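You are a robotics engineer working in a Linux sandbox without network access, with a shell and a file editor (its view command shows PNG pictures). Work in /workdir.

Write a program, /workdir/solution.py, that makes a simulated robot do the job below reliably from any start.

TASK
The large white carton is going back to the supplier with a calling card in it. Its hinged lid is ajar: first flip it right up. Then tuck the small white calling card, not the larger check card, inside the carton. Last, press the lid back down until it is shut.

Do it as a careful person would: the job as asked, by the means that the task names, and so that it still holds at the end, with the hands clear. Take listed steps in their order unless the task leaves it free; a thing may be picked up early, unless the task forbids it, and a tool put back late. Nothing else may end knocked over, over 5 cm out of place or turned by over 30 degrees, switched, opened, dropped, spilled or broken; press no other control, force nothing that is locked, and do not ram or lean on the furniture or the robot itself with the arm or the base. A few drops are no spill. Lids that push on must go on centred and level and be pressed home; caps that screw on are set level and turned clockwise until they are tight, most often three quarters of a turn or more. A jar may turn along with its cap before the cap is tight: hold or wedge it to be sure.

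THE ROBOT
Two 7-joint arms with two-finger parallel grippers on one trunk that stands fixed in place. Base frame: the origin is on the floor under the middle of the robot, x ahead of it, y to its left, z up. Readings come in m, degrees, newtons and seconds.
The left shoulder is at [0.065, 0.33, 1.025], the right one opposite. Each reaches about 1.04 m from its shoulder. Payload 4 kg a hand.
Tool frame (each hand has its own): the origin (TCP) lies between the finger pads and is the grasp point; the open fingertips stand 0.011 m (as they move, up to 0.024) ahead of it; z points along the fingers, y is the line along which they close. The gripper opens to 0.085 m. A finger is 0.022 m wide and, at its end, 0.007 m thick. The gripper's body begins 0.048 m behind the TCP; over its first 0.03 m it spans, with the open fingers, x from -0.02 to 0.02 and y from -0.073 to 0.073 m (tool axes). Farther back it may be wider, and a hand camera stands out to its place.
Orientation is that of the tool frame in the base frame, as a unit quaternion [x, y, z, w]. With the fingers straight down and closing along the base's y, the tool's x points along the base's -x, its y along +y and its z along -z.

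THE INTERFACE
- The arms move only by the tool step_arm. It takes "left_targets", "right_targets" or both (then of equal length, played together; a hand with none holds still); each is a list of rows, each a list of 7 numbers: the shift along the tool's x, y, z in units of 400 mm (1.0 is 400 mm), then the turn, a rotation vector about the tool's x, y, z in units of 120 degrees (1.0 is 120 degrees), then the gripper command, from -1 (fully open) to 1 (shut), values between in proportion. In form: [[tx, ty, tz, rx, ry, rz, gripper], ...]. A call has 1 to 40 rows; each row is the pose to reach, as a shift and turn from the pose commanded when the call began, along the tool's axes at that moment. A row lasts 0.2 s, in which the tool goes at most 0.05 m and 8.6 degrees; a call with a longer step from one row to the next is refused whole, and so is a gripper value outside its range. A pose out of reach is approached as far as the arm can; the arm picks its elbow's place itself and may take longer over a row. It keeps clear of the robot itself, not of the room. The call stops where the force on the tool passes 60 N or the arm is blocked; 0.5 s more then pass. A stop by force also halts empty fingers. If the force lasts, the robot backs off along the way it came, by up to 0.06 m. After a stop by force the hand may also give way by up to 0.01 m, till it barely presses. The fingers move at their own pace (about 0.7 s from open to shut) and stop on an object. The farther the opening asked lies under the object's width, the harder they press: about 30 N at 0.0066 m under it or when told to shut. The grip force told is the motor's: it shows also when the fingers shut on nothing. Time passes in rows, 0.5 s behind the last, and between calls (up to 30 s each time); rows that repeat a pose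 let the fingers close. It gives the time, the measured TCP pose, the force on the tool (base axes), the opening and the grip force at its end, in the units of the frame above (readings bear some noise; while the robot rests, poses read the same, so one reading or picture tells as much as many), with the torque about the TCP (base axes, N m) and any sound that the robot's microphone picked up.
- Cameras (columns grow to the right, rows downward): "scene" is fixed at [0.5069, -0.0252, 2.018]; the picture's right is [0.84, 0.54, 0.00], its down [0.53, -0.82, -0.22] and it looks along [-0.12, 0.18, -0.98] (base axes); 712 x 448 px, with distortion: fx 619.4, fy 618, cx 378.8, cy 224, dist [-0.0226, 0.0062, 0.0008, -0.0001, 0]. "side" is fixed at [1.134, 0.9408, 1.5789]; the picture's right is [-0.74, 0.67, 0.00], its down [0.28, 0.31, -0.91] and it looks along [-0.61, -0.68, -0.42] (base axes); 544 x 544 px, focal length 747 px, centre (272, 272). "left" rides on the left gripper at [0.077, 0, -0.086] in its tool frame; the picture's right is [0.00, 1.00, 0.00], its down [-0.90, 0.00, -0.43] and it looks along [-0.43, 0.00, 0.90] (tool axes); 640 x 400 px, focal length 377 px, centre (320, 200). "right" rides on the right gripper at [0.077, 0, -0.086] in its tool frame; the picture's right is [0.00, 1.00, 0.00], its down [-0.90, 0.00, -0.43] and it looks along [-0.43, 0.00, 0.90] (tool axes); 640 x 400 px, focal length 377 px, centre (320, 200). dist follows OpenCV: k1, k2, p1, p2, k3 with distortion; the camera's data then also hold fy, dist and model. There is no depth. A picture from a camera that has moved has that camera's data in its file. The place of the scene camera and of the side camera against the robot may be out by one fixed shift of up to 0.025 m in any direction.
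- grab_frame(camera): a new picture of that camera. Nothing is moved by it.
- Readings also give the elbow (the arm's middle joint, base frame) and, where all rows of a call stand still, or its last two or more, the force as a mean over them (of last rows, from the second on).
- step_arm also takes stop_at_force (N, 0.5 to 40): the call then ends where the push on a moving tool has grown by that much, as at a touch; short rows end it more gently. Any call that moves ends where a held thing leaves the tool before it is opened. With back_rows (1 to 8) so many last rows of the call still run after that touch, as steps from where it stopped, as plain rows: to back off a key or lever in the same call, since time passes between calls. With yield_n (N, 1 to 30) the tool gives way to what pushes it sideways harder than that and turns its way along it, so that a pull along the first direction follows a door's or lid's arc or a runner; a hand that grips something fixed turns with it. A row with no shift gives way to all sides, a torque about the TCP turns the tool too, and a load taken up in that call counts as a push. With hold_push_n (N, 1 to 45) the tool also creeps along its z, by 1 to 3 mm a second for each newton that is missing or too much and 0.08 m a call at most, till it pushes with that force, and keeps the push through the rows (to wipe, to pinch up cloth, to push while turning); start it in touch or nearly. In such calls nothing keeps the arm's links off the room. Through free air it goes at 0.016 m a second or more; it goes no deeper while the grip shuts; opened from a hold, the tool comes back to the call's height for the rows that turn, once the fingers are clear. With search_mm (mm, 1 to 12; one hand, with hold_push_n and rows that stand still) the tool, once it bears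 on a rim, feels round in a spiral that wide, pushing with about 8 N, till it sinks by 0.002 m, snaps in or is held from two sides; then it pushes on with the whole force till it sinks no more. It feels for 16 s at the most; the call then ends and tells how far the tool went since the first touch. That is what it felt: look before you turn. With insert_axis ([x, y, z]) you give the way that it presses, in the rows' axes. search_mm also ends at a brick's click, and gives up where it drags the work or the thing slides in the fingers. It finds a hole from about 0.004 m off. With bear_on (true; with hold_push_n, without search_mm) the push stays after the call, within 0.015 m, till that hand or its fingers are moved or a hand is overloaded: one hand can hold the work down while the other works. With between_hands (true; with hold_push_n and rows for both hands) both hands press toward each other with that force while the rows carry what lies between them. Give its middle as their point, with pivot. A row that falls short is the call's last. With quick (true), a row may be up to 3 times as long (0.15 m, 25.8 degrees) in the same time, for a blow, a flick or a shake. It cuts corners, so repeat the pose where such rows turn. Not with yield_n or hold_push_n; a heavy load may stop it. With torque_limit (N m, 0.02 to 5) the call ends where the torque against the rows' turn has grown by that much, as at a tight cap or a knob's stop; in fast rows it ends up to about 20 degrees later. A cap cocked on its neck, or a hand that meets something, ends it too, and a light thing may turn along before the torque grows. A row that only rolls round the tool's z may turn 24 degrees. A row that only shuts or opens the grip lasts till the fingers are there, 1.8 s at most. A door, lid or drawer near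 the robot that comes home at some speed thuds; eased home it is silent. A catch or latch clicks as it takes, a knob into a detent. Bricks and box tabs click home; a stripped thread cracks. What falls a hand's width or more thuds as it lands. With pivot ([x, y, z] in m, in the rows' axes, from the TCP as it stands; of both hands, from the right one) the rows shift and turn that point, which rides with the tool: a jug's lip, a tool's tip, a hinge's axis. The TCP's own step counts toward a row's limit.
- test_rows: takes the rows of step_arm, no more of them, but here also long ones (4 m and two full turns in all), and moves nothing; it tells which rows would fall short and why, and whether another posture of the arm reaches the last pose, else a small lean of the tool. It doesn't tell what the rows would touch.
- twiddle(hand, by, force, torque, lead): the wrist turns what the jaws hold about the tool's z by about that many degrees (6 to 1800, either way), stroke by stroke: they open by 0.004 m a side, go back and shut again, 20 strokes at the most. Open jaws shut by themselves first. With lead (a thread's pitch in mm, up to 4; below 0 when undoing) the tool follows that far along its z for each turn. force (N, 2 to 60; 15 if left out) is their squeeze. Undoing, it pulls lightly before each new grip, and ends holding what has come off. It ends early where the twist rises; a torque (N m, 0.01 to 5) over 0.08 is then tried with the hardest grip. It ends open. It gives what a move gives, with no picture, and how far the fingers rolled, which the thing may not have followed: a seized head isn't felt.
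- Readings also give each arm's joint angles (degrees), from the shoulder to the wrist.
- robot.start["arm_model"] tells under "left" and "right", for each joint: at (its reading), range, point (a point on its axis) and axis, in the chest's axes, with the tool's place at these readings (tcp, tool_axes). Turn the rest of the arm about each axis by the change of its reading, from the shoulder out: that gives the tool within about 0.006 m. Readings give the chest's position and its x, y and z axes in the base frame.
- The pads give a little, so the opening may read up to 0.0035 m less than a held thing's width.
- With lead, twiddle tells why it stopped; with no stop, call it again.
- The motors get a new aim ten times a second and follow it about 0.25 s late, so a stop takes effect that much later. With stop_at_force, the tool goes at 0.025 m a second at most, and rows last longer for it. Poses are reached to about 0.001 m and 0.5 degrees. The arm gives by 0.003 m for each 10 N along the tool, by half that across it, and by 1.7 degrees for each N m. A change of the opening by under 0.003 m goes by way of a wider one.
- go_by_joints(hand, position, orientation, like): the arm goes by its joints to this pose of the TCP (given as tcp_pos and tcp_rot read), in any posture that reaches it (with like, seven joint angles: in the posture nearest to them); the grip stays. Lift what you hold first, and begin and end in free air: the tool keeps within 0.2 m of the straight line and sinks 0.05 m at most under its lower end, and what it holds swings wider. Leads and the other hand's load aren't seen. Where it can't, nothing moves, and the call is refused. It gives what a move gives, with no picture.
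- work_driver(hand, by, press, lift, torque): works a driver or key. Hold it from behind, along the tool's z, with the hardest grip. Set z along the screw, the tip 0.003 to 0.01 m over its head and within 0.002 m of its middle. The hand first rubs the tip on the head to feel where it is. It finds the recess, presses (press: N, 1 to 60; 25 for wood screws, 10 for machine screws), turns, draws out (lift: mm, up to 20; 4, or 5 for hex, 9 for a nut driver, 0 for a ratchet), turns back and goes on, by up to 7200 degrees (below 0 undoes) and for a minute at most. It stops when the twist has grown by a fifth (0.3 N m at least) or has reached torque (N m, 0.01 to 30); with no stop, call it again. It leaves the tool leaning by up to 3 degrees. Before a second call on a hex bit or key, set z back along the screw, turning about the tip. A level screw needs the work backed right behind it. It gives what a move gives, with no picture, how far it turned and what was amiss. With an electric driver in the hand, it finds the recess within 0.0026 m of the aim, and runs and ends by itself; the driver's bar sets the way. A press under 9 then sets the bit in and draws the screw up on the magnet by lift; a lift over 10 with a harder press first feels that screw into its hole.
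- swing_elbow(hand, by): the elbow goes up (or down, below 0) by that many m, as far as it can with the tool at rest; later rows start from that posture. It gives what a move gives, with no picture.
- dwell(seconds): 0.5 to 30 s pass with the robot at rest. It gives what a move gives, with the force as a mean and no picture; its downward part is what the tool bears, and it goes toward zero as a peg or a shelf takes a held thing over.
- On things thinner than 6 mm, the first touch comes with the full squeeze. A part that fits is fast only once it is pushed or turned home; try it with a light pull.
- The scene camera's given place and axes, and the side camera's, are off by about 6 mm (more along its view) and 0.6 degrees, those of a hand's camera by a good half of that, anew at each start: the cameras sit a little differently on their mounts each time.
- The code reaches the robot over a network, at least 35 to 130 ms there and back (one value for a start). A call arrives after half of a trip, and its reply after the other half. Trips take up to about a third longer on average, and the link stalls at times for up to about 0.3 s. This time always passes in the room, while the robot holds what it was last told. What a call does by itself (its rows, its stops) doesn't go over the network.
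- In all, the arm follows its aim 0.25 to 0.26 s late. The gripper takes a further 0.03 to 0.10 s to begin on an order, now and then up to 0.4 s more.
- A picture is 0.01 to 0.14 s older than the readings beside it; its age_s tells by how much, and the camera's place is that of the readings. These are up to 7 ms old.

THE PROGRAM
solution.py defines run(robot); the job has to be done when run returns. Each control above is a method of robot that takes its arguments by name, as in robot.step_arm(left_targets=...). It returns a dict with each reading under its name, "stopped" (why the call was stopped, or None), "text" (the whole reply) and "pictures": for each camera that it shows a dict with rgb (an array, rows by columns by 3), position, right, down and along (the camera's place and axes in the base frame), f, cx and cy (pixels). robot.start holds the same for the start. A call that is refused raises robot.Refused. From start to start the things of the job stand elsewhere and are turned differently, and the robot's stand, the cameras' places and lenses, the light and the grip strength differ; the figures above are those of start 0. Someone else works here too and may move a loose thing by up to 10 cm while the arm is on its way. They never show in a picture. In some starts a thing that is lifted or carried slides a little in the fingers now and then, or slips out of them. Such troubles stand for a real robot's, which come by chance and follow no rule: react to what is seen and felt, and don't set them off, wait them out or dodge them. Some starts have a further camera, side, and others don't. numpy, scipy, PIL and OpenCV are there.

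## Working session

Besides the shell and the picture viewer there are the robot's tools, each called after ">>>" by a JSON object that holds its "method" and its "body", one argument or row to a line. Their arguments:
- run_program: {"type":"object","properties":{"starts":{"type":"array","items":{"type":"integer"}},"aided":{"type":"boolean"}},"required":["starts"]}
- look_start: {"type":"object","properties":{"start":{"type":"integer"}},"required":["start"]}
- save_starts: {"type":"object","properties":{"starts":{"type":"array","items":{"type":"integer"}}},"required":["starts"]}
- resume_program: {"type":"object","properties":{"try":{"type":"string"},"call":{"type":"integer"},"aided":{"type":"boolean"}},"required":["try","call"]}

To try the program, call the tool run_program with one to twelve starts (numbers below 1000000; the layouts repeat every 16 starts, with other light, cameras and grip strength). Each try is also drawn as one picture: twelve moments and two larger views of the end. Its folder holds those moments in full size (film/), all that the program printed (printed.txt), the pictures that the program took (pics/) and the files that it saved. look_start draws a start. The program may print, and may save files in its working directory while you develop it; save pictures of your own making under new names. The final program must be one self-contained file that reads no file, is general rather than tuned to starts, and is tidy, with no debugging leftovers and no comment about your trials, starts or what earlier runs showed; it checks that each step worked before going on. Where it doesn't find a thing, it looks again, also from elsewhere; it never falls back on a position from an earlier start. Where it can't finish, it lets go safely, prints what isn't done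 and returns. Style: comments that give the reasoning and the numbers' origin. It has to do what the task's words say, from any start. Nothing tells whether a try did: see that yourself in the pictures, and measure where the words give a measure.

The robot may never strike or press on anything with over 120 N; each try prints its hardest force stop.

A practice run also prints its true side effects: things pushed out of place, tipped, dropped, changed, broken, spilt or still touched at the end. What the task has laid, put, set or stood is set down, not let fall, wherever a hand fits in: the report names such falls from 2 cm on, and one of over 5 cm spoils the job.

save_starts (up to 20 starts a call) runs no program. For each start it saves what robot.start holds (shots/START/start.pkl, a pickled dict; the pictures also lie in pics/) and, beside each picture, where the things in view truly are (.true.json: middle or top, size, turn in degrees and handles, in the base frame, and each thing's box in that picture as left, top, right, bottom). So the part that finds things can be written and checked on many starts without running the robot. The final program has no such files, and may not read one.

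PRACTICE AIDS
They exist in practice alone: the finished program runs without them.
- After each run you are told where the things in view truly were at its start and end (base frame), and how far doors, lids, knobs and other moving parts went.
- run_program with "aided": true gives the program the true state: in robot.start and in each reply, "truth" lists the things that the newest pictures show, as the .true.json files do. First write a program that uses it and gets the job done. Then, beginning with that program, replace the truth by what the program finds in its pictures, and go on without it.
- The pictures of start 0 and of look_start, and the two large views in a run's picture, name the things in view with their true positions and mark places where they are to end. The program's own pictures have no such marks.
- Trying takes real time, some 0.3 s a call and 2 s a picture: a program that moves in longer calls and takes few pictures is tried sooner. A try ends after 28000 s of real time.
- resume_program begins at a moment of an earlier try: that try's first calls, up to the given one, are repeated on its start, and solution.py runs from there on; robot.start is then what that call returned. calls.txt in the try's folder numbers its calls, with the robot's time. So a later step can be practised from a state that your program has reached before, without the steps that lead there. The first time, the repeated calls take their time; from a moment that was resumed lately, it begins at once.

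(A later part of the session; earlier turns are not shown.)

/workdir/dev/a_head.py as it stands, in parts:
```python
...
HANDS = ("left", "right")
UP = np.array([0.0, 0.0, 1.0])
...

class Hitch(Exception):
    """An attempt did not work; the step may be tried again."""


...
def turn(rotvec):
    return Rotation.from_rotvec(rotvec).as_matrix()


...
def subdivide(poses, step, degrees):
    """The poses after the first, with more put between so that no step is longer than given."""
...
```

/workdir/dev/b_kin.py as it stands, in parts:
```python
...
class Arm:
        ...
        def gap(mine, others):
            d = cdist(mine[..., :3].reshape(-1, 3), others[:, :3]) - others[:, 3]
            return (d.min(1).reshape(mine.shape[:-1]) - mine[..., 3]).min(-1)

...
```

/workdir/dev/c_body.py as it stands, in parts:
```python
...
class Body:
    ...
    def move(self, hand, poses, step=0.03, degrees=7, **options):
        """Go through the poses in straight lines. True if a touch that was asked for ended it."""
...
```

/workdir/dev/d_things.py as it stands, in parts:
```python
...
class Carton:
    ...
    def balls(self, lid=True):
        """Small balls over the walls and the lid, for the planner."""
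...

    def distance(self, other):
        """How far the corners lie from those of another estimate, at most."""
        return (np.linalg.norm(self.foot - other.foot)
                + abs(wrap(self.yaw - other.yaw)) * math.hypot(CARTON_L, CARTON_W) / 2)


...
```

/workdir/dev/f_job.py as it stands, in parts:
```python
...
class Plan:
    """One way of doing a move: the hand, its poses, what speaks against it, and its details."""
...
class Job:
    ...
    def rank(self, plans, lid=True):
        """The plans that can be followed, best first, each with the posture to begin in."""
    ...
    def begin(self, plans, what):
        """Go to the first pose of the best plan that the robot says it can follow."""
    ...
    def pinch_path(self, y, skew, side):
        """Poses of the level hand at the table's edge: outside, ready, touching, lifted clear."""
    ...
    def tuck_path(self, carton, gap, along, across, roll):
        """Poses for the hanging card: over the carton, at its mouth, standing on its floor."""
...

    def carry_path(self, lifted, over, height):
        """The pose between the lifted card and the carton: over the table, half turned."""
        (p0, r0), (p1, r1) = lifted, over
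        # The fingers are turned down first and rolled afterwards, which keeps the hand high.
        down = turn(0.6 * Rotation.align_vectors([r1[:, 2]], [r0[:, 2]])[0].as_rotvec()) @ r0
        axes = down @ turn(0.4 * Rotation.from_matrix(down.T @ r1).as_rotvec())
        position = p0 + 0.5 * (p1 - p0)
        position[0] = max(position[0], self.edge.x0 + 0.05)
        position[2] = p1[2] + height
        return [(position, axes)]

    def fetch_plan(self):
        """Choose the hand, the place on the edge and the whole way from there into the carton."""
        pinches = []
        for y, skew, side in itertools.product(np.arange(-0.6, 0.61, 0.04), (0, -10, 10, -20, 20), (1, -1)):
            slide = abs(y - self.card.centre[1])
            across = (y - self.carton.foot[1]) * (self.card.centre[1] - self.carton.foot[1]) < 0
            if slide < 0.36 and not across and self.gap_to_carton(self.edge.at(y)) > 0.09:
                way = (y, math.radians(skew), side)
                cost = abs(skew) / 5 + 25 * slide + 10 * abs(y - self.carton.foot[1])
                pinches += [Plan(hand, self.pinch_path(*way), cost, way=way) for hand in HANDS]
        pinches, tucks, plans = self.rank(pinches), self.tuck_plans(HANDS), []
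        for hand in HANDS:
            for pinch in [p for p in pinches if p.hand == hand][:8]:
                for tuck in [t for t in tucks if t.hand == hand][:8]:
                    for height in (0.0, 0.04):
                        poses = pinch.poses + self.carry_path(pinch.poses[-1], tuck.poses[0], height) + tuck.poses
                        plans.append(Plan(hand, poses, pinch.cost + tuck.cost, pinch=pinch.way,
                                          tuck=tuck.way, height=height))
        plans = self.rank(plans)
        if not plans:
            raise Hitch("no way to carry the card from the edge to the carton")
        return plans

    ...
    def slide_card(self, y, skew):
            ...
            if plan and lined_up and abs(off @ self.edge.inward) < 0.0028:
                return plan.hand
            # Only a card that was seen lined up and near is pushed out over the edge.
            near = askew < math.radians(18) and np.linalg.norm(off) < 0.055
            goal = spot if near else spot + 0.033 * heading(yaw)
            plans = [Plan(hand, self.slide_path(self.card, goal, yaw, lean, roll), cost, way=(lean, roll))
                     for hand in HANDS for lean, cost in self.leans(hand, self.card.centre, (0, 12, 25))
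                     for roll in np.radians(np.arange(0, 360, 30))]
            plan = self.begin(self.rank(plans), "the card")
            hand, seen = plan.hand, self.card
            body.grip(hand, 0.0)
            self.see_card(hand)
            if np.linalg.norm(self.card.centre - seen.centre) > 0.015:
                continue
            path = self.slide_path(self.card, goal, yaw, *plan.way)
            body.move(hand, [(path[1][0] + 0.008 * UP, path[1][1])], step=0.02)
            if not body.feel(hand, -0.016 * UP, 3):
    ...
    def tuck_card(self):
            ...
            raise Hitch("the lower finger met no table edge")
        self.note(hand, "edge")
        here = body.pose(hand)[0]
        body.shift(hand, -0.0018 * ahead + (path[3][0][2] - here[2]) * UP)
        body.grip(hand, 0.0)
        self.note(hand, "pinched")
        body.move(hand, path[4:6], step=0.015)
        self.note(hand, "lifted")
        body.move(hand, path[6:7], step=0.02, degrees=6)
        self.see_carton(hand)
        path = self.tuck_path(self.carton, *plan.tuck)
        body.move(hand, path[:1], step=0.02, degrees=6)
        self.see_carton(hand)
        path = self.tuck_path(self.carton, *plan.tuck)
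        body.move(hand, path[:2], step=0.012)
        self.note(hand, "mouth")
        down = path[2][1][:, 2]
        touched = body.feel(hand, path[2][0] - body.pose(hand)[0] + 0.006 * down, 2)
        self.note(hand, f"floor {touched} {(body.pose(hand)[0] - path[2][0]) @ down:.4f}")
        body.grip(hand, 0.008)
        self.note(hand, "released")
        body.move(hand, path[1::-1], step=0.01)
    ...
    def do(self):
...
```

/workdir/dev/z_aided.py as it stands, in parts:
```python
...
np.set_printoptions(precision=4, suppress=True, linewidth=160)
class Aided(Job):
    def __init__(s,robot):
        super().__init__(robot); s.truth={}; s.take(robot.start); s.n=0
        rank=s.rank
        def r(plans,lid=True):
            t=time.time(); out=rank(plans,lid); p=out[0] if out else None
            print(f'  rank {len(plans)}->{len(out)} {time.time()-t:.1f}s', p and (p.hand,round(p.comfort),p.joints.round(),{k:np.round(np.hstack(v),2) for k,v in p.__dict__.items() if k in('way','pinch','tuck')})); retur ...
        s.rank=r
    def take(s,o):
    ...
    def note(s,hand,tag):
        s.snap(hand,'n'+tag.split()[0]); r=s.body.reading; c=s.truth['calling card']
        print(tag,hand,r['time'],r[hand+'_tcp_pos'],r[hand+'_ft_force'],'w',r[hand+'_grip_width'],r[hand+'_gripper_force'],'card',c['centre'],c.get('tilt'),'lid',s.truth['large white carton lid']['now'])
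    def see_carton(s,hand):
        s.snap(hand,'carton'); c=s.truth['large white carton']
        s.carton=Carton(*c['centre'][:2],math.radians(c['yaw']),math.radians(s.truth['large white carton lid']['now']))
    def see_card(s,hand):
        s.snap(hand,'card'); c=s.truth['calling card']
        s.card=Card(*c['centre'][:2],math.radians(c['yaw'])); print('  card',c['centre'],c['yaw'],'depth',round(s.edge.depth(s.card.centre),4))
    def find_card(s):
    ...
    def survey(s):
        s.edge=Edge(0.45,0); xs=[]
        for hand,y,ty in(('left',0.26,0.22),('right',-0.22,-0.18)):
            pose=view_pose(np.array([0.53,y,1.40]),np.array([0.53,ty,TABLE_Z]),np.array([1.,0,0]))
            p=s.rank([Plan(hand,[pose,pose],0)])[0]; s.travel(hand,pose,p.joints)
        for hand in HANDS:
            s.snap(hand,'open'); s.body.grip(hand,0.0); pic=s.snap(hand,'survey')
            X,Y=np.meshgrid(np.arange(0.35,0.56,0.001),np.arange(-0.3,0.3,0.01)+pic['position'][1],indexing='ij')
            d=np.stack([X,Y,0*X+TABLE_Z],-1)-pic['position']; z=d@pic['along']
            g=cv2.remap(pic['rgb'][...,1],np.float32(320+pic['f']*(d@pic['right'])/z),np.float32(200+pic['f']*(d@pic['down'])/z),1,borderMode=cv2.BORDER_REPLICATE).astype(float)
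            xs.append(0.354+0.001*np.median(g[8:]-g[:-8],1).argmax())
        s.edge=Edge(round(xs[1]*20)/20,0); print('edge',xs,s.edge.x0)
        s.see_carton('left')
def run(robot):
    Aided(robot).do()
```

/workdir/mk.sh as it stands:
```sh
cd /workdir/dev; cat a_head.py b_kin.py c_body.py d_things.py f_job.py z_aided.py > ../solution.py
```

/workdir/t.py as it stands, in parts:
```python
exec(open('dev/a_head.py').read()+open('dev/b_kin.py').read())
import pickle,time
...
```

>>> {"method": "run_program", "body": {
  "starts": [7],
  "aided": true
}}

```text
start 7: the program ran to its end; ended at 189 s after 113 calls; force stops 0; side effects: big carton was pushed out of place; picture: runs/012_start7/film.png
truly, at the start (base frame, m): large white carton lid middle [0.515, 0.134, 1.059], turned to 19.1 degrees (shut 0.0, open 150.0); calling card middle [0.596, -0.194, 0.93], turned -112.0 degrees; large white carton middle [0.516, 0.135, 0.985], turned 135.0 degrees
truly, at the end (base frame, m): large white carton lid middle [0.524, 0.268, 1.042], turned to -0.0 degrees (shut 0.0, open 150.0); calling card middle [0.534, 0.259, 0.96], turned 143.0 degrees; large white carton top [0.523, 0.266, 0.934], turned 137.0 degrees; large white carton middle [0.523, 0.266, 0.985], turned 137.0 degrees
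truly, parts that move: large white carton lid turns from 0 (shut) to 150 (open) degrees: 19.1 at the start, -0 to 144.1 on the way, -0 at the end; top right drawer slides from 0 (shut) to 380 (open) mm: 0 at the start, 0 to 0 on the way, 0 at the end; second right drawer slides from 0 (shut) to 380 (open) mm: 0 at the start, 0 to 0 on the way, 0 at the end
0.16,  0.  , -1.  ])})
  rank 144->52 0.4s ('left', 18, array([-11.,  30., -64.,  65.,  27.,  92., -90.]), {'way': array([-1.  ,  0.14,  0.  , -1.57])})
  rank 256->213 7.0s ('left', 16, array([ 89.,  54.,  -9.,  97.,  90.,  99., -61.]), {'pinch': array([-0.16,  0.  , -1.  ]), 'tuck': array([-1.  ,  0.14,  0.  , -1.57])})
  rank 72->45 0.9s ('right', 21, array([-21.,  41., -69.,  79.,  44.,  75., -17.]), {'way': array([ 0.05, -0.2 ,  0.  ,  0.52])})
  card [0.596, -0.194, 0.93] -112.0 depth 0.196
  card [0.444, -0.164, 0.93] -156.0 depth 0.044
  rank 72->72 0.8s ('right', 42, array([ -2.,  21., -36.,  90.,  13.,  73., -96.]), {'way': array([ 0.  , -0.  ,  0.  ,  5.24])})
  card [0.444, -0.164, 0.93] -156.0 depth 0.044
  card [0.441, -0.161, 0.93] -175.0 depth 0.041
  rank 72->72 0.6s ('right', 40, array([   9.,   19.,  -19.,   91.,    6.,   72., -120.]), {'way': array([ 0.  , -0.  ,  0.  ,  4.71])})
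  card [0.441, -0.161, 0.93] -175.0 depth 0.041
  card [0.408, -0.16, 0.93] -179.0 depth 0.008
  rank 32->32 0.9s ('left', 16, array([ 89.,  54.,  -9.,  96.,  89.,  99., -60.]), {'pinch': array([-0.16,  0.  , -1.  ]), 'tuck': array([-1.  ,  0.14,  0.  , -1.57])})
  card [0.408, -0.16, 0.93] -179.0 depth 0.008
edge left 122.8 [0.3758, -0.1597, 0.9317] [-0.1, 0.0, -0.2] w 0.0219 0.0 card [0.408, -0.16, 0.93] 0 lid 144.1
pinched left 125.2 [0.3739, -0.1596, 0.9314] [0.0, -0.2, 0.6] w 0.0003 24.4 card [0.408, -0.16, 0.932] 0 lid 144.1
lifted left 127.5 [0.4357, -0.1603, 1.0009] [0.3, -0.3, 0.4] w 0.0003 24.7 card [0.47, -0.161, 1.001] 0 lid 144.1
mouth left 139.3 [0.5336, 0.2582, 1.0415] [0.1, 0.6, 0.2] w 0.0003 24.1 card [0.538, 0.256, 1.007] 98 lid 143.5
floor True -0.0015 left 144.9 [0.5387, 0.2541, 0.9983] [0.0, 1.3, 0.9] w 0.0003 24.9 card [0.543, 0.252, 0.964] 98 lid 143.5
released left 146.2 [0.5388, 0.2541, 0.9983] [0.6, 0.5, 0.3] w 0.0077 0.1 card [0.542, 0.253, 0.964] 101 lid 143.5
out left 149.9 [0.5331, 0.2574, 1.134] [0.1, 0.6, 0.0] w 0.0077 0.0 card [0.533, 0.26, 0.96] 122 lid 143.6
  rank 72->12 1.2s ('left', 22, array([-13.,  -9.,  33., 120., -45.,  87.,  27.]), {'way': array([ 1.  , -0.31,  0.66,  1.  ,  0.  ])})
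  rank 48->32 0.2s ('left', 35, array([27., 11., 27., 74., -7., 82., 43.]), {'way': array([-0.04, -0.26,  0.  ,  3.14])})
pressed left 181.6 [0.5385, 0.2917, 1.0688] [-0.2, -0.8, 0.5] w 0.0 26.2 card [0.533, 0.259, 0.96] 122 lid -0.0
held left 183.1 [0.5393, 0.2916, 1.068] [-1.5, 0.4, 4.8] w 0.0 26.0 card [0.534, 0.259, 0.96] 122 lid -0.0
```

```bash
cd /workdir && cat > tr.py <<'E'
import sys,pickle,glob,numpy as np
for f in sorted(glob.glob(sys.argv[1]+'/v*.pkl')):
    d=pickle.load(open(f,'rb')); t=d['truth']; c=t.get('large white carton',{}); k=t.get('calling card',{})
    print(f.split('/')[-1][:-4].ljust(16),d['hand'][0],d['pose'][0].round(3),'carton',c.get('centre'),c.get('yaw'),'lid',t.get('large white carton lid',{}).get('now'),'card',k.get('centre'),k.get('yaw'),k.get('tilt'))
E
python tr.py runs/012_start7; head -12 runs/012_start7/printed.txt | cut -c1-200; head -40 runs/012_start7/calls.txt | cut -c1-160
```

```text
v001_open        l [0.498 0.251 1.29 ] carton [0.516, 0.135, 0.985] 135.0 lid 19.1 card [0.596, -0.194, 0.93] -112.0 0
v002_survey      l [0.498 0.251 1.29 ] carton [0.516, 0.135, 0.985] 135.0 lid 19.1 card [0.596, -0.194, 0.93] -112.0 0
v003_open        r [ 0.497 -0.21   1.29 ] carton [0.516, 0.135, 0.985] 135.0 lid 19.1 card [0.596, -0.194, 0.93] -112.0 0
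v004_survey      r [ 0.497 -0.211  1.29 ] carton [0.516, 0.135, 0.985] 135.0 lid 19.1 card [0.596, -0.194, 0.93] -112.0 0
v005_carton      l [0.498 0.251 1.29 ] carton [0.516, 0.135, 0.985] 135.0 lid 19.1 card [0.596, -0.194, 0.93] -112.0 0
v006_carton      l [0.421 0.279 1.125] carton [0.516, 0.135, 0.985] 135.0 lid 19.1 card [0.596, -0.194, 0.93] -112.0 0
v007_carton      l [0.449 0.25  1.066] carton [0.516, 0.135, 0.985] 135.0 lid 19.1 card [0.596, -0.194, 0.93] -112.0 0
v008_carton      l [0.45  0.25  1.066] carton [0.516, 0.135, 0.985] 135.0 lid 19.1 card [0.596, -0.194, 0.93] -112.0 0
v009_carton      l [0.333 0.19  1.175] carton [0.517, 0.132, 0.985] 136.0 lid 144.1 card [0.596, -0.194, 0.93] -112.0 0
v010_card        r [ 0.596 -0.184  1.015] carton [0.517, 0.132, 0.985] 136.0 lid 144.1 card [0.596, -0.194, 0.93] -112.0 0
v011_card        r [ 0.446 -0.156  1.012] carton [0.517, 0.132, 0.985] 136.0 lid 144.1 card [0.444, -0.164, 0.93] -156.0 0
v012_card        r [ 0.455 -0.16   1.014] carton [0.517, 0.132, 0.985] 136.0 lid 144.1 card [0.444, -0.164, 0.93] -156.0 0
v013_card        r [ 0.454 -0.159  1.011] carton [0.517, 0.132, 0.985] 136.0 lid 144.1 card [0.441, -0.161, 0.93] -175.0 0
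v014_card        r [ 0.453 -0.16   1.014] carton [0.517, 0.132, 0.985] 136.0 lid 144.1 card [0.441, -0.161, 0.93] -175.0 0
v015_card        r [ 0.42  -0.162  1.012] carton [0.517, 0.132, 0.985] 136.0 lid 144.1 card [0.408, -0.16, 0.93] -179.0 0
v016_card        l [ 0.326 -0.162  1.001] carton [0.517, 0.132, 0.985] 136.0 lid 144.1 card [0.408, -0.16, 0.93] -179.0 0
v017_nedge       l [ 0.376 -0.16   0.932] carton [0.517, 0.132, 0.985] 136.0 lid 144.1 card [0.408, -0.16, 0.93] -179.0 0
v018_npinched    l [ 0.374 -0.16   0.931] carton [0.517, 0.132, 0.985] 136.0 lid 144.1 card [0.408, -0.16, 0.932] -179.0 0
v019_nlifted     l [ 0.436 -0.16   1.001] carton [0.517, 0.132, 0.985] 136.0 lid 144.1 card [0.47, -0.161, 1.001] -179.0 0
v020_carton      l [ 0.478 -0.017  1.135] carton [0.517, 0.132, 0.985] 136.0 lid 136.1 card [0.494, -0.013, 1.105] -165.0 69
v021_carton      l [0.523 0.127 1.133] carton [0.528, 0.262, 0.985] 142.0 lid 139.3 card [0.527, 0.124, 1.099] 135.0 98
v022_nmouth      l [0.534 0.258 1.042] carton [0.522, 0.268, 0.985] 137.0 lid 143.5 card [0.538, 0.256, 1.007] 143.0 98
v023_nfloor      l [0.539 0.254 0.998] carton [0.522, 0.268, 0.985] 137.0 lid 143.5 card [0.543, 0.252, 0.964] 143.0 98
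v024_nreleased   l [0.539 0.254 0.998] carton [0.522, 0.268, 0.985] 137.0 lid 143.5 card [0.542, 0.253, 0.964] 143.0 101
v025_carton      l [0.533 0.257 1.134] carton [0.522, 0.268, 0.985] 137.0 lid 143.6 card [0.533, 0.26, 0.96] 143.0 122
v026_nout        l [0.533 0.257 1.134] carton [0.522, 0.268, 0.985] 137.0 lid 143.6 card [0.533, 0.26, 0.96] 143.0 122
v027_carton      l [0.326 0.301 1.128] carton [0.522, 0.268, 0.985] 137.0 lid 143.6 card [0.533, 0.26, 0.96] 143.0 122
v028_carton      l [0.346 0.267 1.066] carton [0.522, 0.268, 0.985] 137.0 lid 143.6 card [0.533, 0.26, 0.96] 143.0 122
v029_carton      l [0.346 0.267 1.069] carton [0.522, 0.268, 0.985] 137.0 lid 143.6 card [0.533, 0.26, 0.96] 143.0 122
v030_carton      l [0.419 0.4   1.163] carton [0.522, 0.266, 0.985] 137.0 lid 21.0 card [0.533, 0.259, 0.96] 143.0 122
v031_carton      l [0.521 0.282 1.176] carton [0.522, 0.266, 0.985] 137.0 lid 21.0 card [0.533, 0.259, 0.96] 143.0 122
v032_npressed    l [0.538 0.292 1.069] carton [0.522, 0.266, 0.985] 137.0 lid -0.0 card [0.533, 0.259, 0.96] 143.0 122
v033_nheld       l [0.539 0.292 1.068] carton [0.523, 0.266, 0.985] 137.0 lid -0.0 card [0.534, 0.259, 0.96] 143.0 122
v034_carton      l [0.521 0.281 1.175] carton [0.523, 0.266, 0.985] 137.0 lid -0.0 card [0.534, 0.259, 0.96] 143.0 122
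  rank 1->1 0.0s ('left', 30, array([60.,  4., 56., 64., -6., 87., -7.]), {})
  rank 1->1 0.0s ('right', 30, array([ 17.,   4.,   0.,  63.,   3.,  87., -18.]), {})
edge [np.float64(0.39999999999999997), np.float64(0.40599999999999997)] 0.4
  rank 72->16 1.2s ('left', 20, array([ 45., -22.,  56., 122., -36.,  45., -12.]), {'way': array([1.  , 0.  , 0.66, 1.  , 1.  ])})
  rank 240->56 1.3s ('left', 18, array([ 89.,  54.,  -9.,  97.,  90.,  99., -61.]), {'way': array([-0.16,  0.  , -1.  ])})
  rank 144->52 0.4s ('left', 18, array([-11.,  30., -64.,  65.,  27.,  92., -90.]), {'way': array([-1.  ,  0.14,  0.  , -1.57])})
  rank 256->213 7.0s ('left', 16, array([ 89.,  54.,  -9.,  97.,  90.,  99., -61.]), {'pinch': array([-0.16,  0.  , -1.  ]), 'tuck': array([-1.  ,  0.14,  0.  , -1.57])})
  rank 72->45 0.9s ('right', 21, array([-21.,  41., -69.,  79.,  44.,  75., -17.]), {'way': array([ 0.05, -0.2 ,  0.  ,  0.52])})
  card [0.596, -0.194, 0.93] -112.0 depth 0.196
  card [0.444, -0.164, 0.93] -156.0 depth 0.044
  rank 72->72 0.8s ('right', 42, array([ -2.,  21., -36.,  90.,  13.,  73., -96.]), {'way': array([ 0.  , -0.  ,  0.  ,  5.24])})
  card [0.444, -0.164, 0.93] -156.0 depth 0.044
1 3.3 s go_by_joints
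2 6.7 s go_by_joints
3 10.1 s go_by_joints
4 13.5 s go_by_joints
5 16.9 s go_by_joints
6 20.2 s go_by_joints
7 20.3 s grab_frame
8 22.3 s step_arm
9 22.4 s grab_frame
10 22.5 s grab_frame
11 24.5 s step_arm
12 24.6 s grab_frame
13 24.7 s grab_frame
14 28.8 s go_by_joints
15 32.3 s go_by_joints
16 32.4 s test_rows
17 32.4 s grab_frame
18 33.9 s step_arm
19 33.9 s grab_frame
20 34.7 s step_arm
21 34.8 s grab_frame
22 37.2 s step_arm
23 42.4 s step_arm
24 44.8 s step_arm
25 44.9 s grab_frame
26 58.2 s go_by_joints
27 61.9 s go_by_joints
28 62.0 s test_rows
29 62.0 s grab_frame
30 63.2 s step_arm
31 65.3 s step_arm
32 66.5 s step_arm
33 72.1 s step_arm
34 77.7 s step_arm
35 79.1 s step_arm
36 80.2 s step_arm
37 80.3 s grab_frame
38 82.7 s go_by_joints
39 82.7 s test_rows
40 82.8 s grab_frame
```

View /workdir/runs/012_start7/film.png

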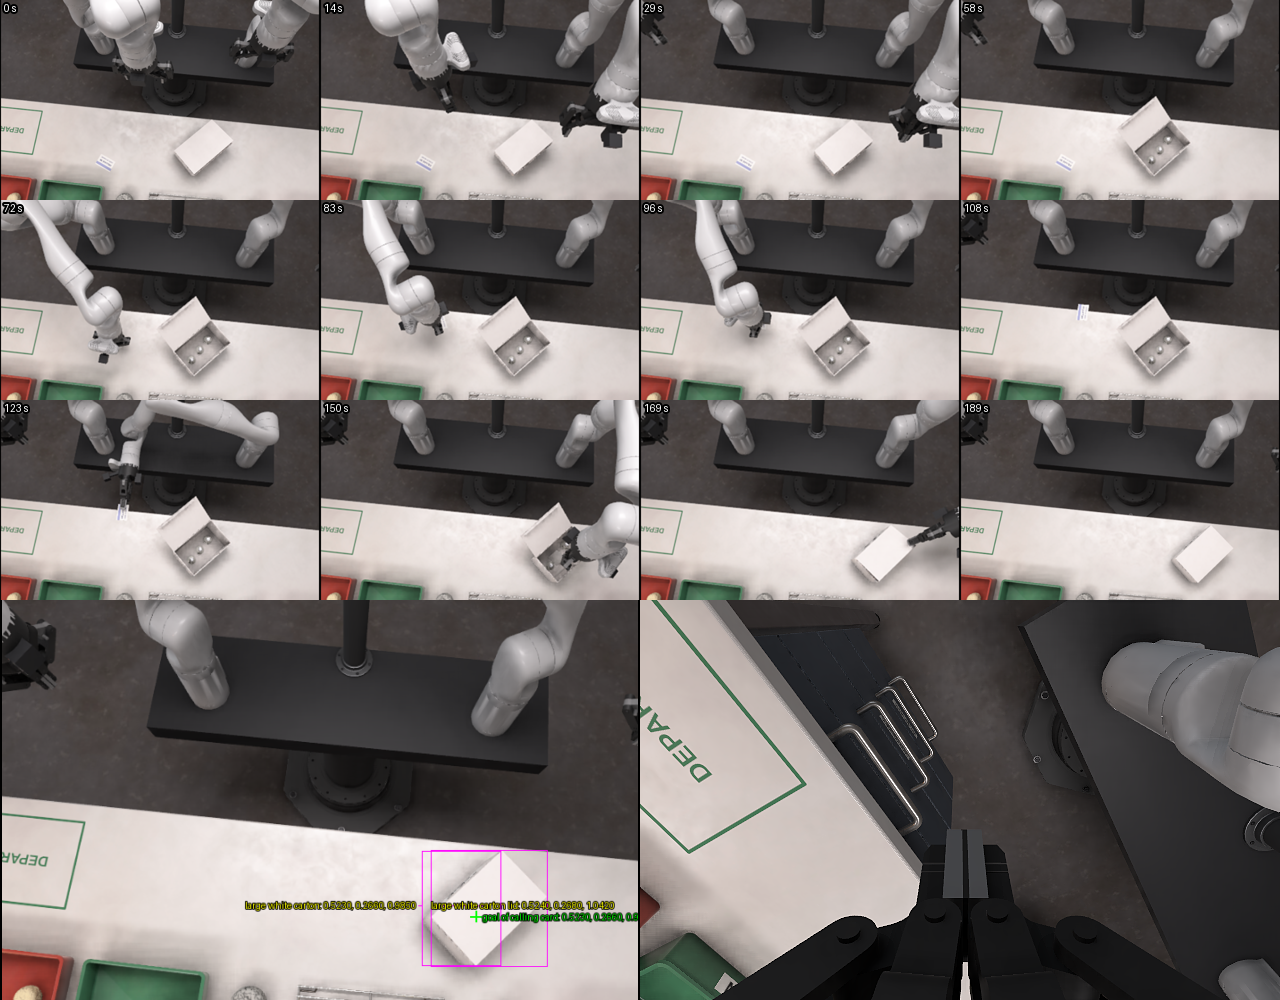

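```bash
cd /workdir && python - <<'E'
s=open('dev/f_job.py').read()
s=s.replace('''    def carry_path(self, lifted, over, height):
        """The pose between the lifted card and the carton: over the table, half turned."""
        (p0, r0), (p1, r1) = lifted, over
        # The fingers are turned down first and rolled afterwards, which keeps the hand high.
        down = turn(0.6 * Rotation.align_vectors([r1[:, 2]], [r0[:, 2]])[0].as_rotvec()) @ r0
        axes = down @ turn(0.4 * Rotation.from_matrix(down.T @ r1).as_rotvec())
        position = p0 + 0.5 * (p1 - p0)
        position[0] = max(position[0], self.edge.x0 + 0.05)
        position[2] = p1[2] + height
        return [(position, axes)]
''','''    def carry_path(self, lifted, over, height):
        """Poses between the lifted card and the carton: half turned over the table, then on top."""
        (p0, r0), (p1, r1) = lifted, over
        # The fingers are turned down first and rolled afterwards, which keeps the hand high.
        down = turn(0.6 * Rotation.align_vectors([r1[:, 2]], [r0[:, 2]])[0].as_rotvec()) @ r0
        axes = down @ turn(0.4 * Rotation.from_matrix(down.T @ r1).as_rotvec())
        position = p0 + 0.3 * (p1 - p0)
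        position[0] = max(position[0], self.edge.x0 + 0.05)
        position[2] = p1[2] + height - 0.02
        return [(position, axes), (p1 + height * UP, r1)]
''')
s=s.replace('''                    for height in (0.0, 0.04):
                        poses = pinch.poses + self.carry_path(pinch.poses[-1], tuck.poses[0], height) + tuck.poses
                        plans.append(Plan(hand, poses, pinch.cost + tuck.cost, pinch=pinch.way,
                                          tuck=tuck.way, height=height))
''','''                    for height in (0.02, 0.05, 0.08):
                        poses = pinch.poses + self.carry_path(pinch.poses[-1], tuck.poses[0], height)
                        if self.carton.gap(poses, np.vstack([SHUT_HAND, HELD_CARD])) > 0.025:
                            plans.append(Plan(hand, poses + tuck.poses, pinch.cost + tuck.cost + 30 * height,
                                              pinch=pinch.way, tuck=tuck.way, height=height))
                            break
''')
s=s.replace('''        body.move(hand, path[6:7], step=0.02, degrees=6)
        self.see_carton(hand)
        path = self.tuck_path(self.carton, *plan.tuck)
        body.move(hand, path[:1], step=0.02, degrees=6)
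''','''        body.move(hand, path[6:7], step=0.02, degrees=6)
        self.see_carton(hand)
        path = self.tuck_path(self.carton, *plan.tuck)
        body.move(hand, [(path[0][0] + plan.height * UP, path[0][1])], step=0.02, degrees=6)
        self.note(hand, "over")
''')
s=s.replace('''            plan = self.begin(self.rank(plans), "the card")''','''            plans = [plan for plan in plans if self.carton.gap(plan.poses, SHUT_HAND) > 0.012]
            plan = self.begin(self.rank(plans), "the card")''')
s=s.replace('''                pinches += [Plan(hand, self.pinch_path(*way), cost, way=way) for hand in HANDS]''','''                poses = self.pinch_path(*way)
                if self.carton.gap(poses, np.vstack([SHUT_HAND, HELD_CARD])) > 0.025:
                    pinches += [Plan(hand, poses, cost, way=way) for hand in HANDS]''')
open('dev/f_job.py','w').write(s)
s=open('dev/a_head.py').read()
s=s.replace('''

class Hitch''','''# Balls (x, y, z, radius) that cover the shut fingers with their links, and a card held by its end.
SHUT_HAND = np.array([[0, 0, 0.012, 0.013]] + [
    [0, side * y, z, 0.019] for side in (1, -1) for y, z in ((0.017, -0.015), (0.033, -0.04), (0.047, -0.065))])
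HELD_CARD = np.array([[x, 0, z, 0.008] for x in (-0.016, 0, 0.016) for z in (0.02, 0.04, 0.06)])


class Hitch''',1)
open('dev/a_head.py','w').write(s)
s=open('dev/d_things.py').read()
s=s.replace('''    def distance(self''','''    def gap(self, poses, balls):
        """The least room between the carton and balls that ride with the tool along a path."""
        poses = poses[:1] + subdivide(poses, 0.015, 10)
        centres = np.vstack([p + balls[:, :3] @ r.T for p, r in poses])
        own = self.balls()
        return (cdist(centres, own[:, :3]) - own[:, 3] - np.tile(balls[:, 3], len(poses))[:, None]).min()

    def distance(self''')
open('dev/d_things.py','w').write(s)
s=open('dev/z_aided.py').read()
s=s.replace("print(f'  rank","LOG(f'  rank").replace("print(tag,hand","LOG(tag,hand").replace("print('  card'","LOG('  card'").replace("print('edge'","LOG('edge'")
s=s.replace("class Aided","def LOG(*a): print(*a,file=open('log.txt','a'))\nclass Aided")
s=s.replace("""    Aided(robot).do()""","""    try: Aided(robot).do()
    except GiveUp as e: print('GIVEUP',e)""")
open('dev/z_aided.py','w').write(s)
E
sh mk.sh
```

```text
(no output)
```

>>> {"method": "run_program", "body": {
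  "starts": [0,1,2,3],
  "aided": true
}}

```text
start 0: the program ran to its end; ended at 181 s after 108 calls; force stops 0; side effects: none; picture: runs/013_start0/film.png
truly, at the start (base frame, m): large white carton lid middle [0.508, 0.348, 1.059], turned to 19.1 degrees (shut 0.0, open 150.0); calling card middle [0.5, -0.021, 0.93], turned 156.0 degrees; large white carton top [0.507, 0.349, 0.934], turned -136.0 degrees; large white carton middle [0.507, 0.349, 0.985], turned -136.0 degrees; suction cup middle [0.48, 0.312, 0.953], turned 180.0 degrees; suction cup middle [0.507, 0.349, 0.953], turned 180.0 degrees; suction cup middle [0.534, 0.386, 0.953], turned 180.0 degrees; pass tray middle [0.694, -0.26, 0.955], turned -90.0 degrees; top right drawer middle [0.579, -0.345, 0.798], slid to 0.0 (shut 0.0, open 0.38); round dummy cheese middle [0.704, -0.215, 0.954], turned -90.0 degrees; reject tray middle [0.694, -0.5, 0.955], turned -90.0 degrees; ash grey dummy cheese middle [0.664, -0.085, 0.947], turned -90.0 degrees; tall white dummy cheese middle [0.654, 0.34, 0.959], turned -90.0 degrees
truly, at the end (base frame, m): large white carton lid middle [0.504, 0.348, 1.042], turned to -0.0 degrees (shut 0.0, open 150.0); calling card middle [0.513, 0.353, 0.962], turned -136.0 degrees; large white carton middle [0.506, 0.346, 0.985], turned -136.0 degrees; suction cup middle [0.479, 0.309, 0.953], turned -180.0 degrees
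truly, parts that move: large white carton lid turns from 0 (shut) to 150 (open) degrees: 19.1 at the start, -0 to 145.7 on the way, -0 at the end; top right drawer slides from 0 (shut) to 380 (open) mm: 0 at the start, 0 to 0 on the way, 0 at the end; second right drawer slides from 0 (shut) to 380 (open) mm: 0 at the start, 0 to 0 on the way, 0 at the end

start 1: the program ran to its end; ended at 208 s after 119 calls; force stops 0; side effects: none; picture: runs/013_start1/film.png
truly, at the start (base frame, m): large white carton lid middle [0.601, 0.162, 1.059], turned to 19.1 degrees (shut 0.0, open 150.0); calling card middle [0.688, -0.189, 0.93], turned 160.0 degrees; large white carton middle [0.601, 0.163, 0.985], turned -153.0 degrees; suction cup middle [0.601, 0.163, 0.953], turned 163.0 degrees; suction cup middle [0.637, 0.191, 0.953], turned 163.0 degrees
truly, at the end (base frame, m): large white carton lid middle [0.599, 0.162, 1.042], turned to -0.0 degrees (shut 0.0, open 150.0); calling card middle [0.608, 0.164, 0.962], turned -152.0 degrees
truly, parts that move: large white carton lid turns from 0 (shut) to 150 (open) degrees: 19.1 at the start, -0 to 150 on the way, -0 at the end; top right drawer slides from 0 (shut) to 380 (open) mm: 0 at the start, 0 to 0 on the way, 0 at the end

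start 2: the program ran to its end; ended at 192 s after 108 calls; force stops 0; side effects: none; picture: runs/013_start2/film.png
truly, at the start (base frame, m): large white carton lid middle [0.543, 0.338, 1.059], turned to 19.1 degrees (shut 0.0, open 150.0); calling card middle [0.471, -0.056, 0.93], turned 75.0 degrees; large white carton middle [0.542, 0.338, 0.985], turned -87.0 degrees; suction cup middle [0.532, 0.383, 0.953], turned -131.0 degrees; suction cup middle [0.542, 0.338, 0.953], turned -131.0 degrees; pass tray middle [0.744, -0.31, 0.955], turned -90.0 degrees; top right drawer middle [0.629, -0.395, 0.798], slid to 0.0 (shut 0.0, open 0.38); suction cup middle [0.552, 0.293, 0.953], turned -131.0 degrees; round dummy cheese middle [0.754, -0.265, 0.954], turned -90.0 degrees; ash grey dummy cheese middle [0.714, -0.135, 0.947], turned -90.0 degrees; undersized dummy cheese middle [0.744, -0.51, 0.947], turned -90.0 degrees
truly, at the end (base frame, m): large white carton lid middle [0.541, 0.336, 1.042], turned to -0.0 degrees (shut 0.0, open 150.0); calling card middle [0.542, 0.345, 0.962], turned 93.0 degrees; large white carton middle [0.543, 0.336, 0.985], turned -87.0 degrees
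truly, parts that move: large white carton lid turns from 0 (shut) to 150 (open) degrees: 19.1 at the start, -0 to 144 on the way, -0 at the end; top right drawer slides from 0 (shut) to 380 (open) mm: 0 at the start, 0 to 0 on the way, 0 at the end; bench scale tare button slides from 0 (shut) to 2 (open) mm: -0 at the start, -0 to -0 on the way, -0 at the end; top left drawer slides from 0 (shut) to 380 (open) mm: 0 at the start, 0 to 0 on the way, 0 at the end

start 3: the program ran to its end; ended at 202 s after 120 calls; force stops 0; side effects: none; picture: runs/013_start3/film.png
truly, at the start (base frame, m): large white carton lid middle [0.507, 0.175, 1.059], turned to 19.1 degrees (shut 0.0, open 150.0); calling card middle [0.48, -0.129, 0.93], turned 19.0 degrees; suction cup middle [0.462, 0.167, 0.953], turned -45.0 degrees; large white carton middle [0.507, 0.174, 0.985], turned -1.0 degrees; suction cup middle [0.507, 0.174, 0.953], turned -45.0 degrees; suction cup middle [0.552, 0.181, 0.953], turned -45.0 degrees; ash grey dummy cheese middle [0.68, -0.135, 0.947], turned -90.0 degrees
truly, at the end (base frame, m): large white carton lid middle [0.514, 0.175, 1.042], turned to -0.0 degrees (shut 0.0, open 150.0); calling card middle [0.524, 0.177, 0.962], turned -3.0 degrees; suction cup middle [0.469, 0.172, 0.953], turned -47.0 degrees; large white carton middle [0.514, 0.177, 0.985], turned -3.0 degrees
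truly, parts that move: large white carton lid turns from 0 (shut) to 150 (open) degrees: 19.1 at the start, -0 to 141.7 on the way, -0 at the end; top right drawer slides from 0 (shut) to 380 (open) mm: 0 at the start, 0 to 0 on the way, 0 at the end
```

>>> {"method": "run_program", "body": {
  "starts": [4,5,6,7,8,9,10,11,12,13,14,15],
  "aided": true
}}

```text
start 4: the program ran to its end; ended at 182 s after 107 calls; force stops 0; side effects: none; picture: runs/014_start4/film.png
truly, at the start (base frame, m): large white carton lid middle [0.6, 0.107, 1.059], turned to 19.1 degrees (shut 0.0, open 150.0); calling card middle [0.506, -0.137, 0.93], turned -62.0 degrees; large white carton middle [0.599, 0.108, 0.985], turned -120.0 degrees
truly, at the end (base frame, m): large white carton lid middle [0.598, 0.109, 1.042], turned to -0.0 degrees (shut 0.0, open 150.0); calling card middle [0.607, 0.091, 0.96], turned -107.0 degrees
truly, parts that move: large white carton lid turns from 0 (shut) to 150 (open) degrees: 19.1 at the start, -0 to 145.1 on the way, -0 at the end; top right drawer slides from 0 (shut) to 380 (open) mm: 0 at the start, 0 to 0 on the way, 0 at the end; second right drawer slides from 0 (shut) to 380 (open) mm: 0 at the start, 0 to 0 on the way, 0 at the end

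start 5: the program ran to its end; ended at 182 s after 108 calls; force stops 0; side effects: none; picture: runs/014_start5/film.png
truly, at the start (base frame, m): large white carton lid middle [0.498, 0.07, 1.059], turned to 19.1 degrees (shut 0.0, open 150.0); calling card middle [0.561, -0.306, 0.93], turned 63.0 degrees; large white carton middle [0.497, 0.07, 0.985], turned -84.0 degrees; suction cup middle [0.497, 0.07, 0.953], turned -128.0 degrees; suction cup middle [0.51, 0.026, 0.953], turned -128.0 degrees; tall white dummy cheese middle [0.651, 0.24, 0.959], turned -90.0 degrees; ash grey dummy cheese middle [0.661, -0.185, 0.947], turned -90.0 degrees; round dummy cheese middle [0.676, 0.09, 0.963], turned -90.0 degrees
truly, at the end (base frame, m): large white carton lid middle [0.496, 0.071, 1.042], turned to -0.0 degrees (shut 0.0, open 150.0); calling card middle [0.5, 0.061, 0.962], turned -84.0 degrees
truly, parts that move: large white carton lid turns from 0 (shut) to 150 (open) degrees: 19.1 at the start, -0 to 144.6 on the way, -0 at the end; top right drawer slides from 0 (shut) to 380 (open) mm: 0 at the start, 0 to 0 on the way, 0 at the end; second right drawer slides from 0 (shut) to 380 (open) mm: 0 at the start, 0 to 0 on the way, 0 at the end; bench scale tare button slides from 0 (shut) to 2 (open) mm: -0 at the start, -0 to -0 on the way, -0 at the end; top left drawer slides from 0 (shut) to 380 (open) mm: 0 at the start, 0 to 0 on the way, 0 at the end

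start 6: the program ran to its end; ended at 191 s after 115 calls; force stops 0; side effects: none; picture: runs/014_start6/film.png
truly, at the start (base frame, m): large white carton lid middle [0.534, 0.233, 1.059], turned to 19.1 degrees (shut 0.0, open 150.0); calling card middle [0.587, -0.291, 0.93], turned 167.0 degrees; large white carton top [0.534, 0.232, 0.934], turned -30.0 degrees; large white carton middle [0.534, 0.232, 0.985], turned -30.0 degrees; suction cup middle [0.534, 0.232, 0.953], turned -74.0 degrees
truly, at the end (base frame, m): large white carton lid middle [0.538, 0.229, 1.042], turned to -0.0 degrees (shut 0.0, open 150.0); calling card middle [0.547, 0.226, 0.962], turned 150.0 degrees; large white carton middle [0.539, 0.231, 0.985], turned -31.0 degrees
truly, parts that move: large white carton lid turns from 0 (shut) to 150 (open) degrees: 19.1 at the start, -0 to 143.5 on the way, -0 at the end; top right drawer slides from 0 (shut) to 380 (open) mm: 0 at the start, 0 to 0 on the way, 0 at the end; second right drawer slides from 0 (shut) to 380 (open) mm: 0 at the start, 0 to 0 on the way, 0 at the end; top left drawer slides from 0 (shut) to 380 (open) mm: 0 at the start, 0 to 0 on the way, 0 at the end

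start 7: the program ran to its end; ended at 183 s after 113 calls; force stops 0; side effects: none; picture: runs/014_start7/film.png
truly, at the start (base frame, m): large white carton lid middle [0.515, 0.134, 1.059], turned to 19.1 degrees (shut 0.0, open 150.0); calling card middle [0.596, -0.194, 0.93], turned -112.0 degrees; large white carton middle [0.516, 0.135, 0.985], turned 135.0 degrees
truly, at the end (base frame, m): large white carton lid middle [0.521, 0.131, 1.042], turned to -0.0 degrees (shut 0.0, open 150.0); calling card middle [0.526, 0.122, 0.962], turned 138.0 degrees
truly, parts that move: large white carton lid turns from 0 (shut) to 150 (open) degrees: 19.1 at the start, -0 to 144.4 on the way, -0 at the end; top right drawer slides from 0 (shut) to 380 (open) mm: 0 at the start, 0 to 0 on the way, 0 at the end; second right drawer slides from 0 (shut) to 380 (open) mm: 0 at the start, 0 to 0 on the way, 0 at the end

start 8: the program ran to its end; ended at 194 s after 114 calls; force stops 0; side effects: none; picture: runs/014_start8/film.png
truly, at the start (base frame, m): large white carton lid middle [0.538, -0.084, 1.059], turned to 19.1 degrees (shut 0.0, open 150.0); calling card middle [0.566, -0.296, 0.93], turned -103.0 degrees; large white carton top [0.537, -0.083, 0.934], turned -124.0 degrees; large white carton middle [0.537, -0.083, 0.985], turned -124.0 degrees; suction cup middle [0.556, -0.041, 0.953], turned -168.0 degrees; suction cup middle [0.537, -0.083, 0.953], turned -168.0 degrees; round dummy cheese middle [0.698, 0.14, 0.963], turned -90.0 degrees
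truly, at the end (base frame, m): large white carton lid middle [0.537, -0.081, 1.042], turned to -0.0 degrees (shut 0.0, open 150.0); calling card middle [0.545, -0.099, 0.96], turned -111.0 degrees; large white carton top [0.539, -0.082, 0.934], turned -124.0 degrees
truly, parts that move: large white carton lid turns from 0 (shut) to 150 (open) degrees: 19.1 at the start, -0 to 144.1 on the way, -0 at the end; top right drawer slides from 0 (shut) to 380 (open) mm: 0 at the start, 0 to 0 on the way, 0 at the end

start 9: the program ran to its end; ended at 121 s after 73 calls; force stops 0; side effects: none; picture: runs/014_start9/film.png
truly, at the start (base frame, m): large white carton lid middle [0.524, 0.302, 1.059], turned to 19.1 degrees (shut 0.0, open 150.0); calling card middle [0.557, 0.109, 0.93], turned -179.0 degrees; large white carton middle [0.525, 0.302, 0.985], turned 86.0 degrees; top right drawer middle [0.579, -0.345, 0.798], slid to 0.0 (shut 0.0, open 0.38); pass tray middle [0.716, -0.26, 0.955], turned -90.0 degrees; undersized dummy cheese middle [0.716, -0.46, 0.947], turned -90.0 degrees; round dummy cheese middle [0.726, -0.215, 0.954], turned -90.0 degrees; reject tray middle [0.716, -0.5, 0.955], turned -90.0 degrees; ash grey dummy cheese middle [0.686, -0.085, 0.947], turned -90.0 degrees
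truly, at the end (base frame, m): large white carton lid middle [0.433, 0.309, 1.072], turned to 144.8 degrees (shut 0.0, open 150.0); calling card middle [0.407, 0.083, 0.93], turned -160.0 degrees; large white carton top [0.525, 0.302, 0.934], turned 86.0 degrees; suction cup middle [0.53, 0.257, 0.953], turned 42.0 degrees; large white carton middle [0.525, 0.302, 0.985], turned 86.0 degrees; suction cup middle [0.525, 0.302, 0.953], turned 42.0 degrees; suction cup middle [0.52, 0.348, 0.953], turned 42.0 degrees; ash grey dummy cheese middle [0.686, -0.085, 0.947], turned -90.0 degrees; round dummy cheese middle [0.701, 0.19, 0.963], turned -90.0 degrees
truly, parts that move: large white carton lid turns from 0 (shut) to 150 (open) degrees: 19.1 at the start, 19.1 to 144.8 on the way, 144.8 at the end; top right drawer slides from 0 (shut) to 380 (open) mm: 0 at the start, 0 to 0 on the way, 0 at the end
While trying to tuck the card in: no arm can reach to the card's overhanging end
While trying to tuck the card in: no arm can reach to the card's overhanging end
GIVEUP could not tuck the card in

start 10: the program ran to its end; ended at 201 s after 109 calls; force stops 0; side effects: none; picture: runs/014_start10/film.png
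truly, at the start (base frame, m): large white carton lid middle [0.556, 0.171, 1.059], turned to 19.1 degrees (shut 0.0, open 150.0); calling card middle [0.63, -0.053, 0.93], turned 2.0 degrees; large white carton middle [0.557, 0.17, 0.985], turned 37.0 degrees; suction cup middle [0.557, 0.17, 0.953], turned -6.0 degrees; suction cup middle [0.588, 0.204, 0.953], turned -6.0 degrees
truly, at the end (base frame, m): large white carton lid middle [0.559, 0.169, 1.042], turned to -0.0 degrees (shut 0.0, open 150.0); calling card middle [0.565, 0.178, 0.961], turned 37.0 degrees
truly, parts that move: large white carton lid turns from 0 (shut) to 150 (open) degrees: 19.1 at the start, -0 to 145.1 on the way, -0 at the end; bench scale tare button slides from 0 (shut) to 2 (open) mm: -0 at the start, -0 to -0 on the way, -0 at the end

start 11: the program ran to its end; ended at 252 s after 155 calls; force stops 0; side effects: none; picture: runs/014_start11/film.png
truly, at the start (base frame, m): large white carton lid middle [0.639, 0.091, 1.059], turned to 19.1 degrees (shut 0.0, open 150.0); calling card middle [0.551, -0.113, 0.93], turned 127.0 degrees; large white carton middle [0.638, 0.091, 0.985], turned -76.0 degrees
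truly, at the end (base frame, m): large white carton lid middle [0.637, 0.09, 1.042], turned to -0.0 degrees (shut 0.0, open 150.0); calling card middle [0.656, 0.083, 0.96], turned 115.0 degrees
truly, parts that move: large white carton lid turns from 0 (shut) to 150 (open) degrees: 19.1 at the start, -0 to 143.5 on the way, -0 at the end; bench scale tare button slides from 0 (shut) to 2 (open) mm: -0 at the start, -0 to -0 on the way, -0 at the end; inspection lamp key slides from 0 (shut) to 2 (open) mm: -0 at the start, -0 to -0 on the way, -0 at the end
While trying to tuck the card in: stopped in row 10 (left hand): the held thing left the tool; the commanded pose is now the measured one

start 12: the program ran to its end; ended at 85 s after 41 calls; force stops 0; side effects: none; picture: runs/014_start12/film.png
truly, at the start (base frame, m): large white carton lid middle [0.467, 0.029, 1.059], turned to 19.1 degrees (shut 0.0, open 150.0); calling card middle [0.495, -0.174, 0.93], turned 10.0 degrees; large white carton middle [0.466, 0.029, 0.985], turned -105.0 degrees; suction cup middle [0.47, 0.074, 0.953], turned -149.0 degrees; suction cup middle [0.466, 0.029, 0.953], turned -149.0 degrees; suction cup middle [0.462, -0.017, 0.953], turned -149.0 degrees; ash grey dummy cheese middle [0.673, -0.135, 0.947], turned -90.0 degrees; round dummy cheese middle [0.688, 0.14, 0.963], turned -90.0 degrees
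truly, at the end (base frame, m): large white carton lid middle [0.555, 0.004, 1.072], turned to 145.2 degrees (shut 0.0, open 150.0); calling card middle [0.557, -0.107, 0.93], turned 12.0 degrees; large white carton top [0.466, 0.029, 0.934], turned -105.0 degrees; reject tray middle [0.703, -0.55, 0.955], turned -90.0 degrees; undersized dummy cheese middle [0.703, -0.51, 0.947], turned -90.0 degrees
truly, parts that move: large white carton lid turns from 0 (shut) to 150 (open) degrees: 19.1 at the start, 19.1 to 145.2 on the way, 145.2 at the end; top right drawer slides from 0 (shut) to 380 (open) mm: 0 at the start, 0 to 0 on the way, 0 at the end; second right drawer slides from 0 (shut) to 380 (open) mm: 0 at the start, 0 to 0 on the way, 0 at the end
While trying to tuck the card in: no arm can reach to the card
While trying to tuck the card in: no arm can reach to the card
GIVEUP could not tuck the card in

start 13: the program ran to its end; ended at 259 s after 153 calls; force stops 0; side effects: none; picture: runs/014_start13/film.png
truly, at the start (base frame, m): large white carton lid middle [0.514, -0.079, 1.059], turned to 19.1 degrees (shut 0.0, open 150.0); calling card middle [0.559, -0.25, 0.93], turned -81.0 degrees; large white carton top [0.514, -0.078, 0.934], turned -176.0 degrees; suction cup middle [0.47, -0.089, 0.953], turned 140.0 degrees; large white carton middle [0.514, -0.078, 0.985], turned -176.0 degrees; suction cup middle [0.514, -0.078, 0.953], turned 140.0 degrees; suction cup middle [0.558, -0.067, 0.953], turned 140.0 degrees; round dummy cheese middle [0.686, 0.14, 0.963], turned -90.0 degrees
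truly, at the end (base frame, m): large white carton lid middle [0.517, -0.077, 1.042], turned to -0.0 degrees (shut 0.0, open 150.0); calling card middle [0.526, -0.089, 0.962], turned -180.0 degrees
truly, parts that move: large white carton lid turns from 0 (shut) to 150 (open) degrees: 19.1 at the start, -0 to 142.8 on the way, -0 at the end; top right drawer slides from 0 (shut) to 380 (open) mm: 0 at the start, 0 to 0 on the way, 0 at the end; cell lamp switch turns from 0 (shut) to 90 (open) degrees: 90 at the start, 90 to 90 on the way, 90 at the end; second right drawer slides from 0 (shut) to 380 (open) mm: 0 at the start, 0 to 0 on the way, 0 at the end
While trying to tuck the card in: stopped in row 9 (left hand): the held thing left the tool; the commanded pose is now the measured one

start 14: the program ran to its end; ended at 255 s after 152 calls; force stops 0; side effects: none; picture: runs/014_start14/film.png
truly, at the start (base frame, m): large white carton lid middle [0.477, 0.361, 1.059], turned to 19.1 degrees (shut 0.0, open 150.0); calling card middle [0.492, -0.146, 0.93], turned -176.0 degrees; large white carton top [0.477, 0.36, 0.934], turned -8.0 degrees; suction cup middle [0.431, 0.359, 0.953], turned -52.0 degrees; pass tray middle [0.664, -0.26, 0.955], turned -90.0 degrees; large white carton middle [0.477, 0.36, 0.985], turned -8.0 degrees; undersized dummy cheese middle [0.664, -0.46, 0.947], turned -90.0 degrees; round dummy cheese middle [0.674, -0.215, 0.954], turned -90.0 degrees; suction cup middle [0.477, 0.36, 0.953], turned -52.0 degrees; reject tray middle [0.664, -0.5, 0.955], turned -90.0 degrees; top right drawer middle [0.579, -0.345, 0.798], slid to 0.0 (shut 0.0, open 0.38); suction cup middle [0.523, 0.361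, 0.953], turned -52.0 degrees; ash grey dummy cheese middle [0.634, -0.085, 0.947], turned -90.0 degrees
truly, at the end (base frame, m): large white carton lid middle [0.494, 0.358, 1.042], turned to -0.0 degrees (shut 0.0, open 150.0); calling card middle [0.504, 0.359, 0.962], turned -8.0 degrees; large white carton middle [0.494, 0.36, 0.985], turned -8.0 degrees; tall white dummy cheese middle [0.624, 0.34, 0.959], turned -90.0 degrees
truly, parts that move: large white carton lid turns from 0 (shut) to 150 (open) degrees: 19.1 at the start, -0 to 144.7 on the way, -0 at the end; top right drawer slides from 0 (shut) to 380 (open) mm: 0 at the start, 0 to 0 on the way, 0 at the end; second right drawer slides from 0 (shut) to 380 (open) mm: 0 at the start, 0 to 0 on the way, 0 at the end; top left drawer slides from 0 (shut) to 380 (open) mm: 0 at the start, 0 to 0 on the way, 0 at the end
While trying to tuck the card in: stopped in row 12 (left hand): the held thing left the tool; the commanded pose is now the measured one

start 15: the program ran to its end; ended at 185 s after 113 calls; force stops 0; side effects: none; picture: runs/014_start15/film.png
truly, at the start (base frame, m): large white carton lid middle [0.576, 0.136, 1.059], turned to 19.1 degrees (shut 0.0, open 150.0); calling card middle [0.604, -0.112, 0.93], turned -111.0 degrees; large white carton middle [0.575, 0.136, 0.985], turned -56.0 degrees; suction cup middle [0.575, 0.136, 0.953], turned -100.0 degrees; suction cup middle [0.607, 0.103, 0.953], turned -100.0 degrees
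truly, at the end (base frame, m): large white carton lid middle [0.575, 0.134, 1.042], turned to -0.0 degrees (shut 0.0, open 150.0); calling card middle [0.583, 0.127, 0.962], turned 124.0 degrees
truly, parts that move: large white carton lid turns from 0 (shut) to 150 (open) degrees: 19.1 at the start, -0 to 143.9 on the way, -0 at the end
```

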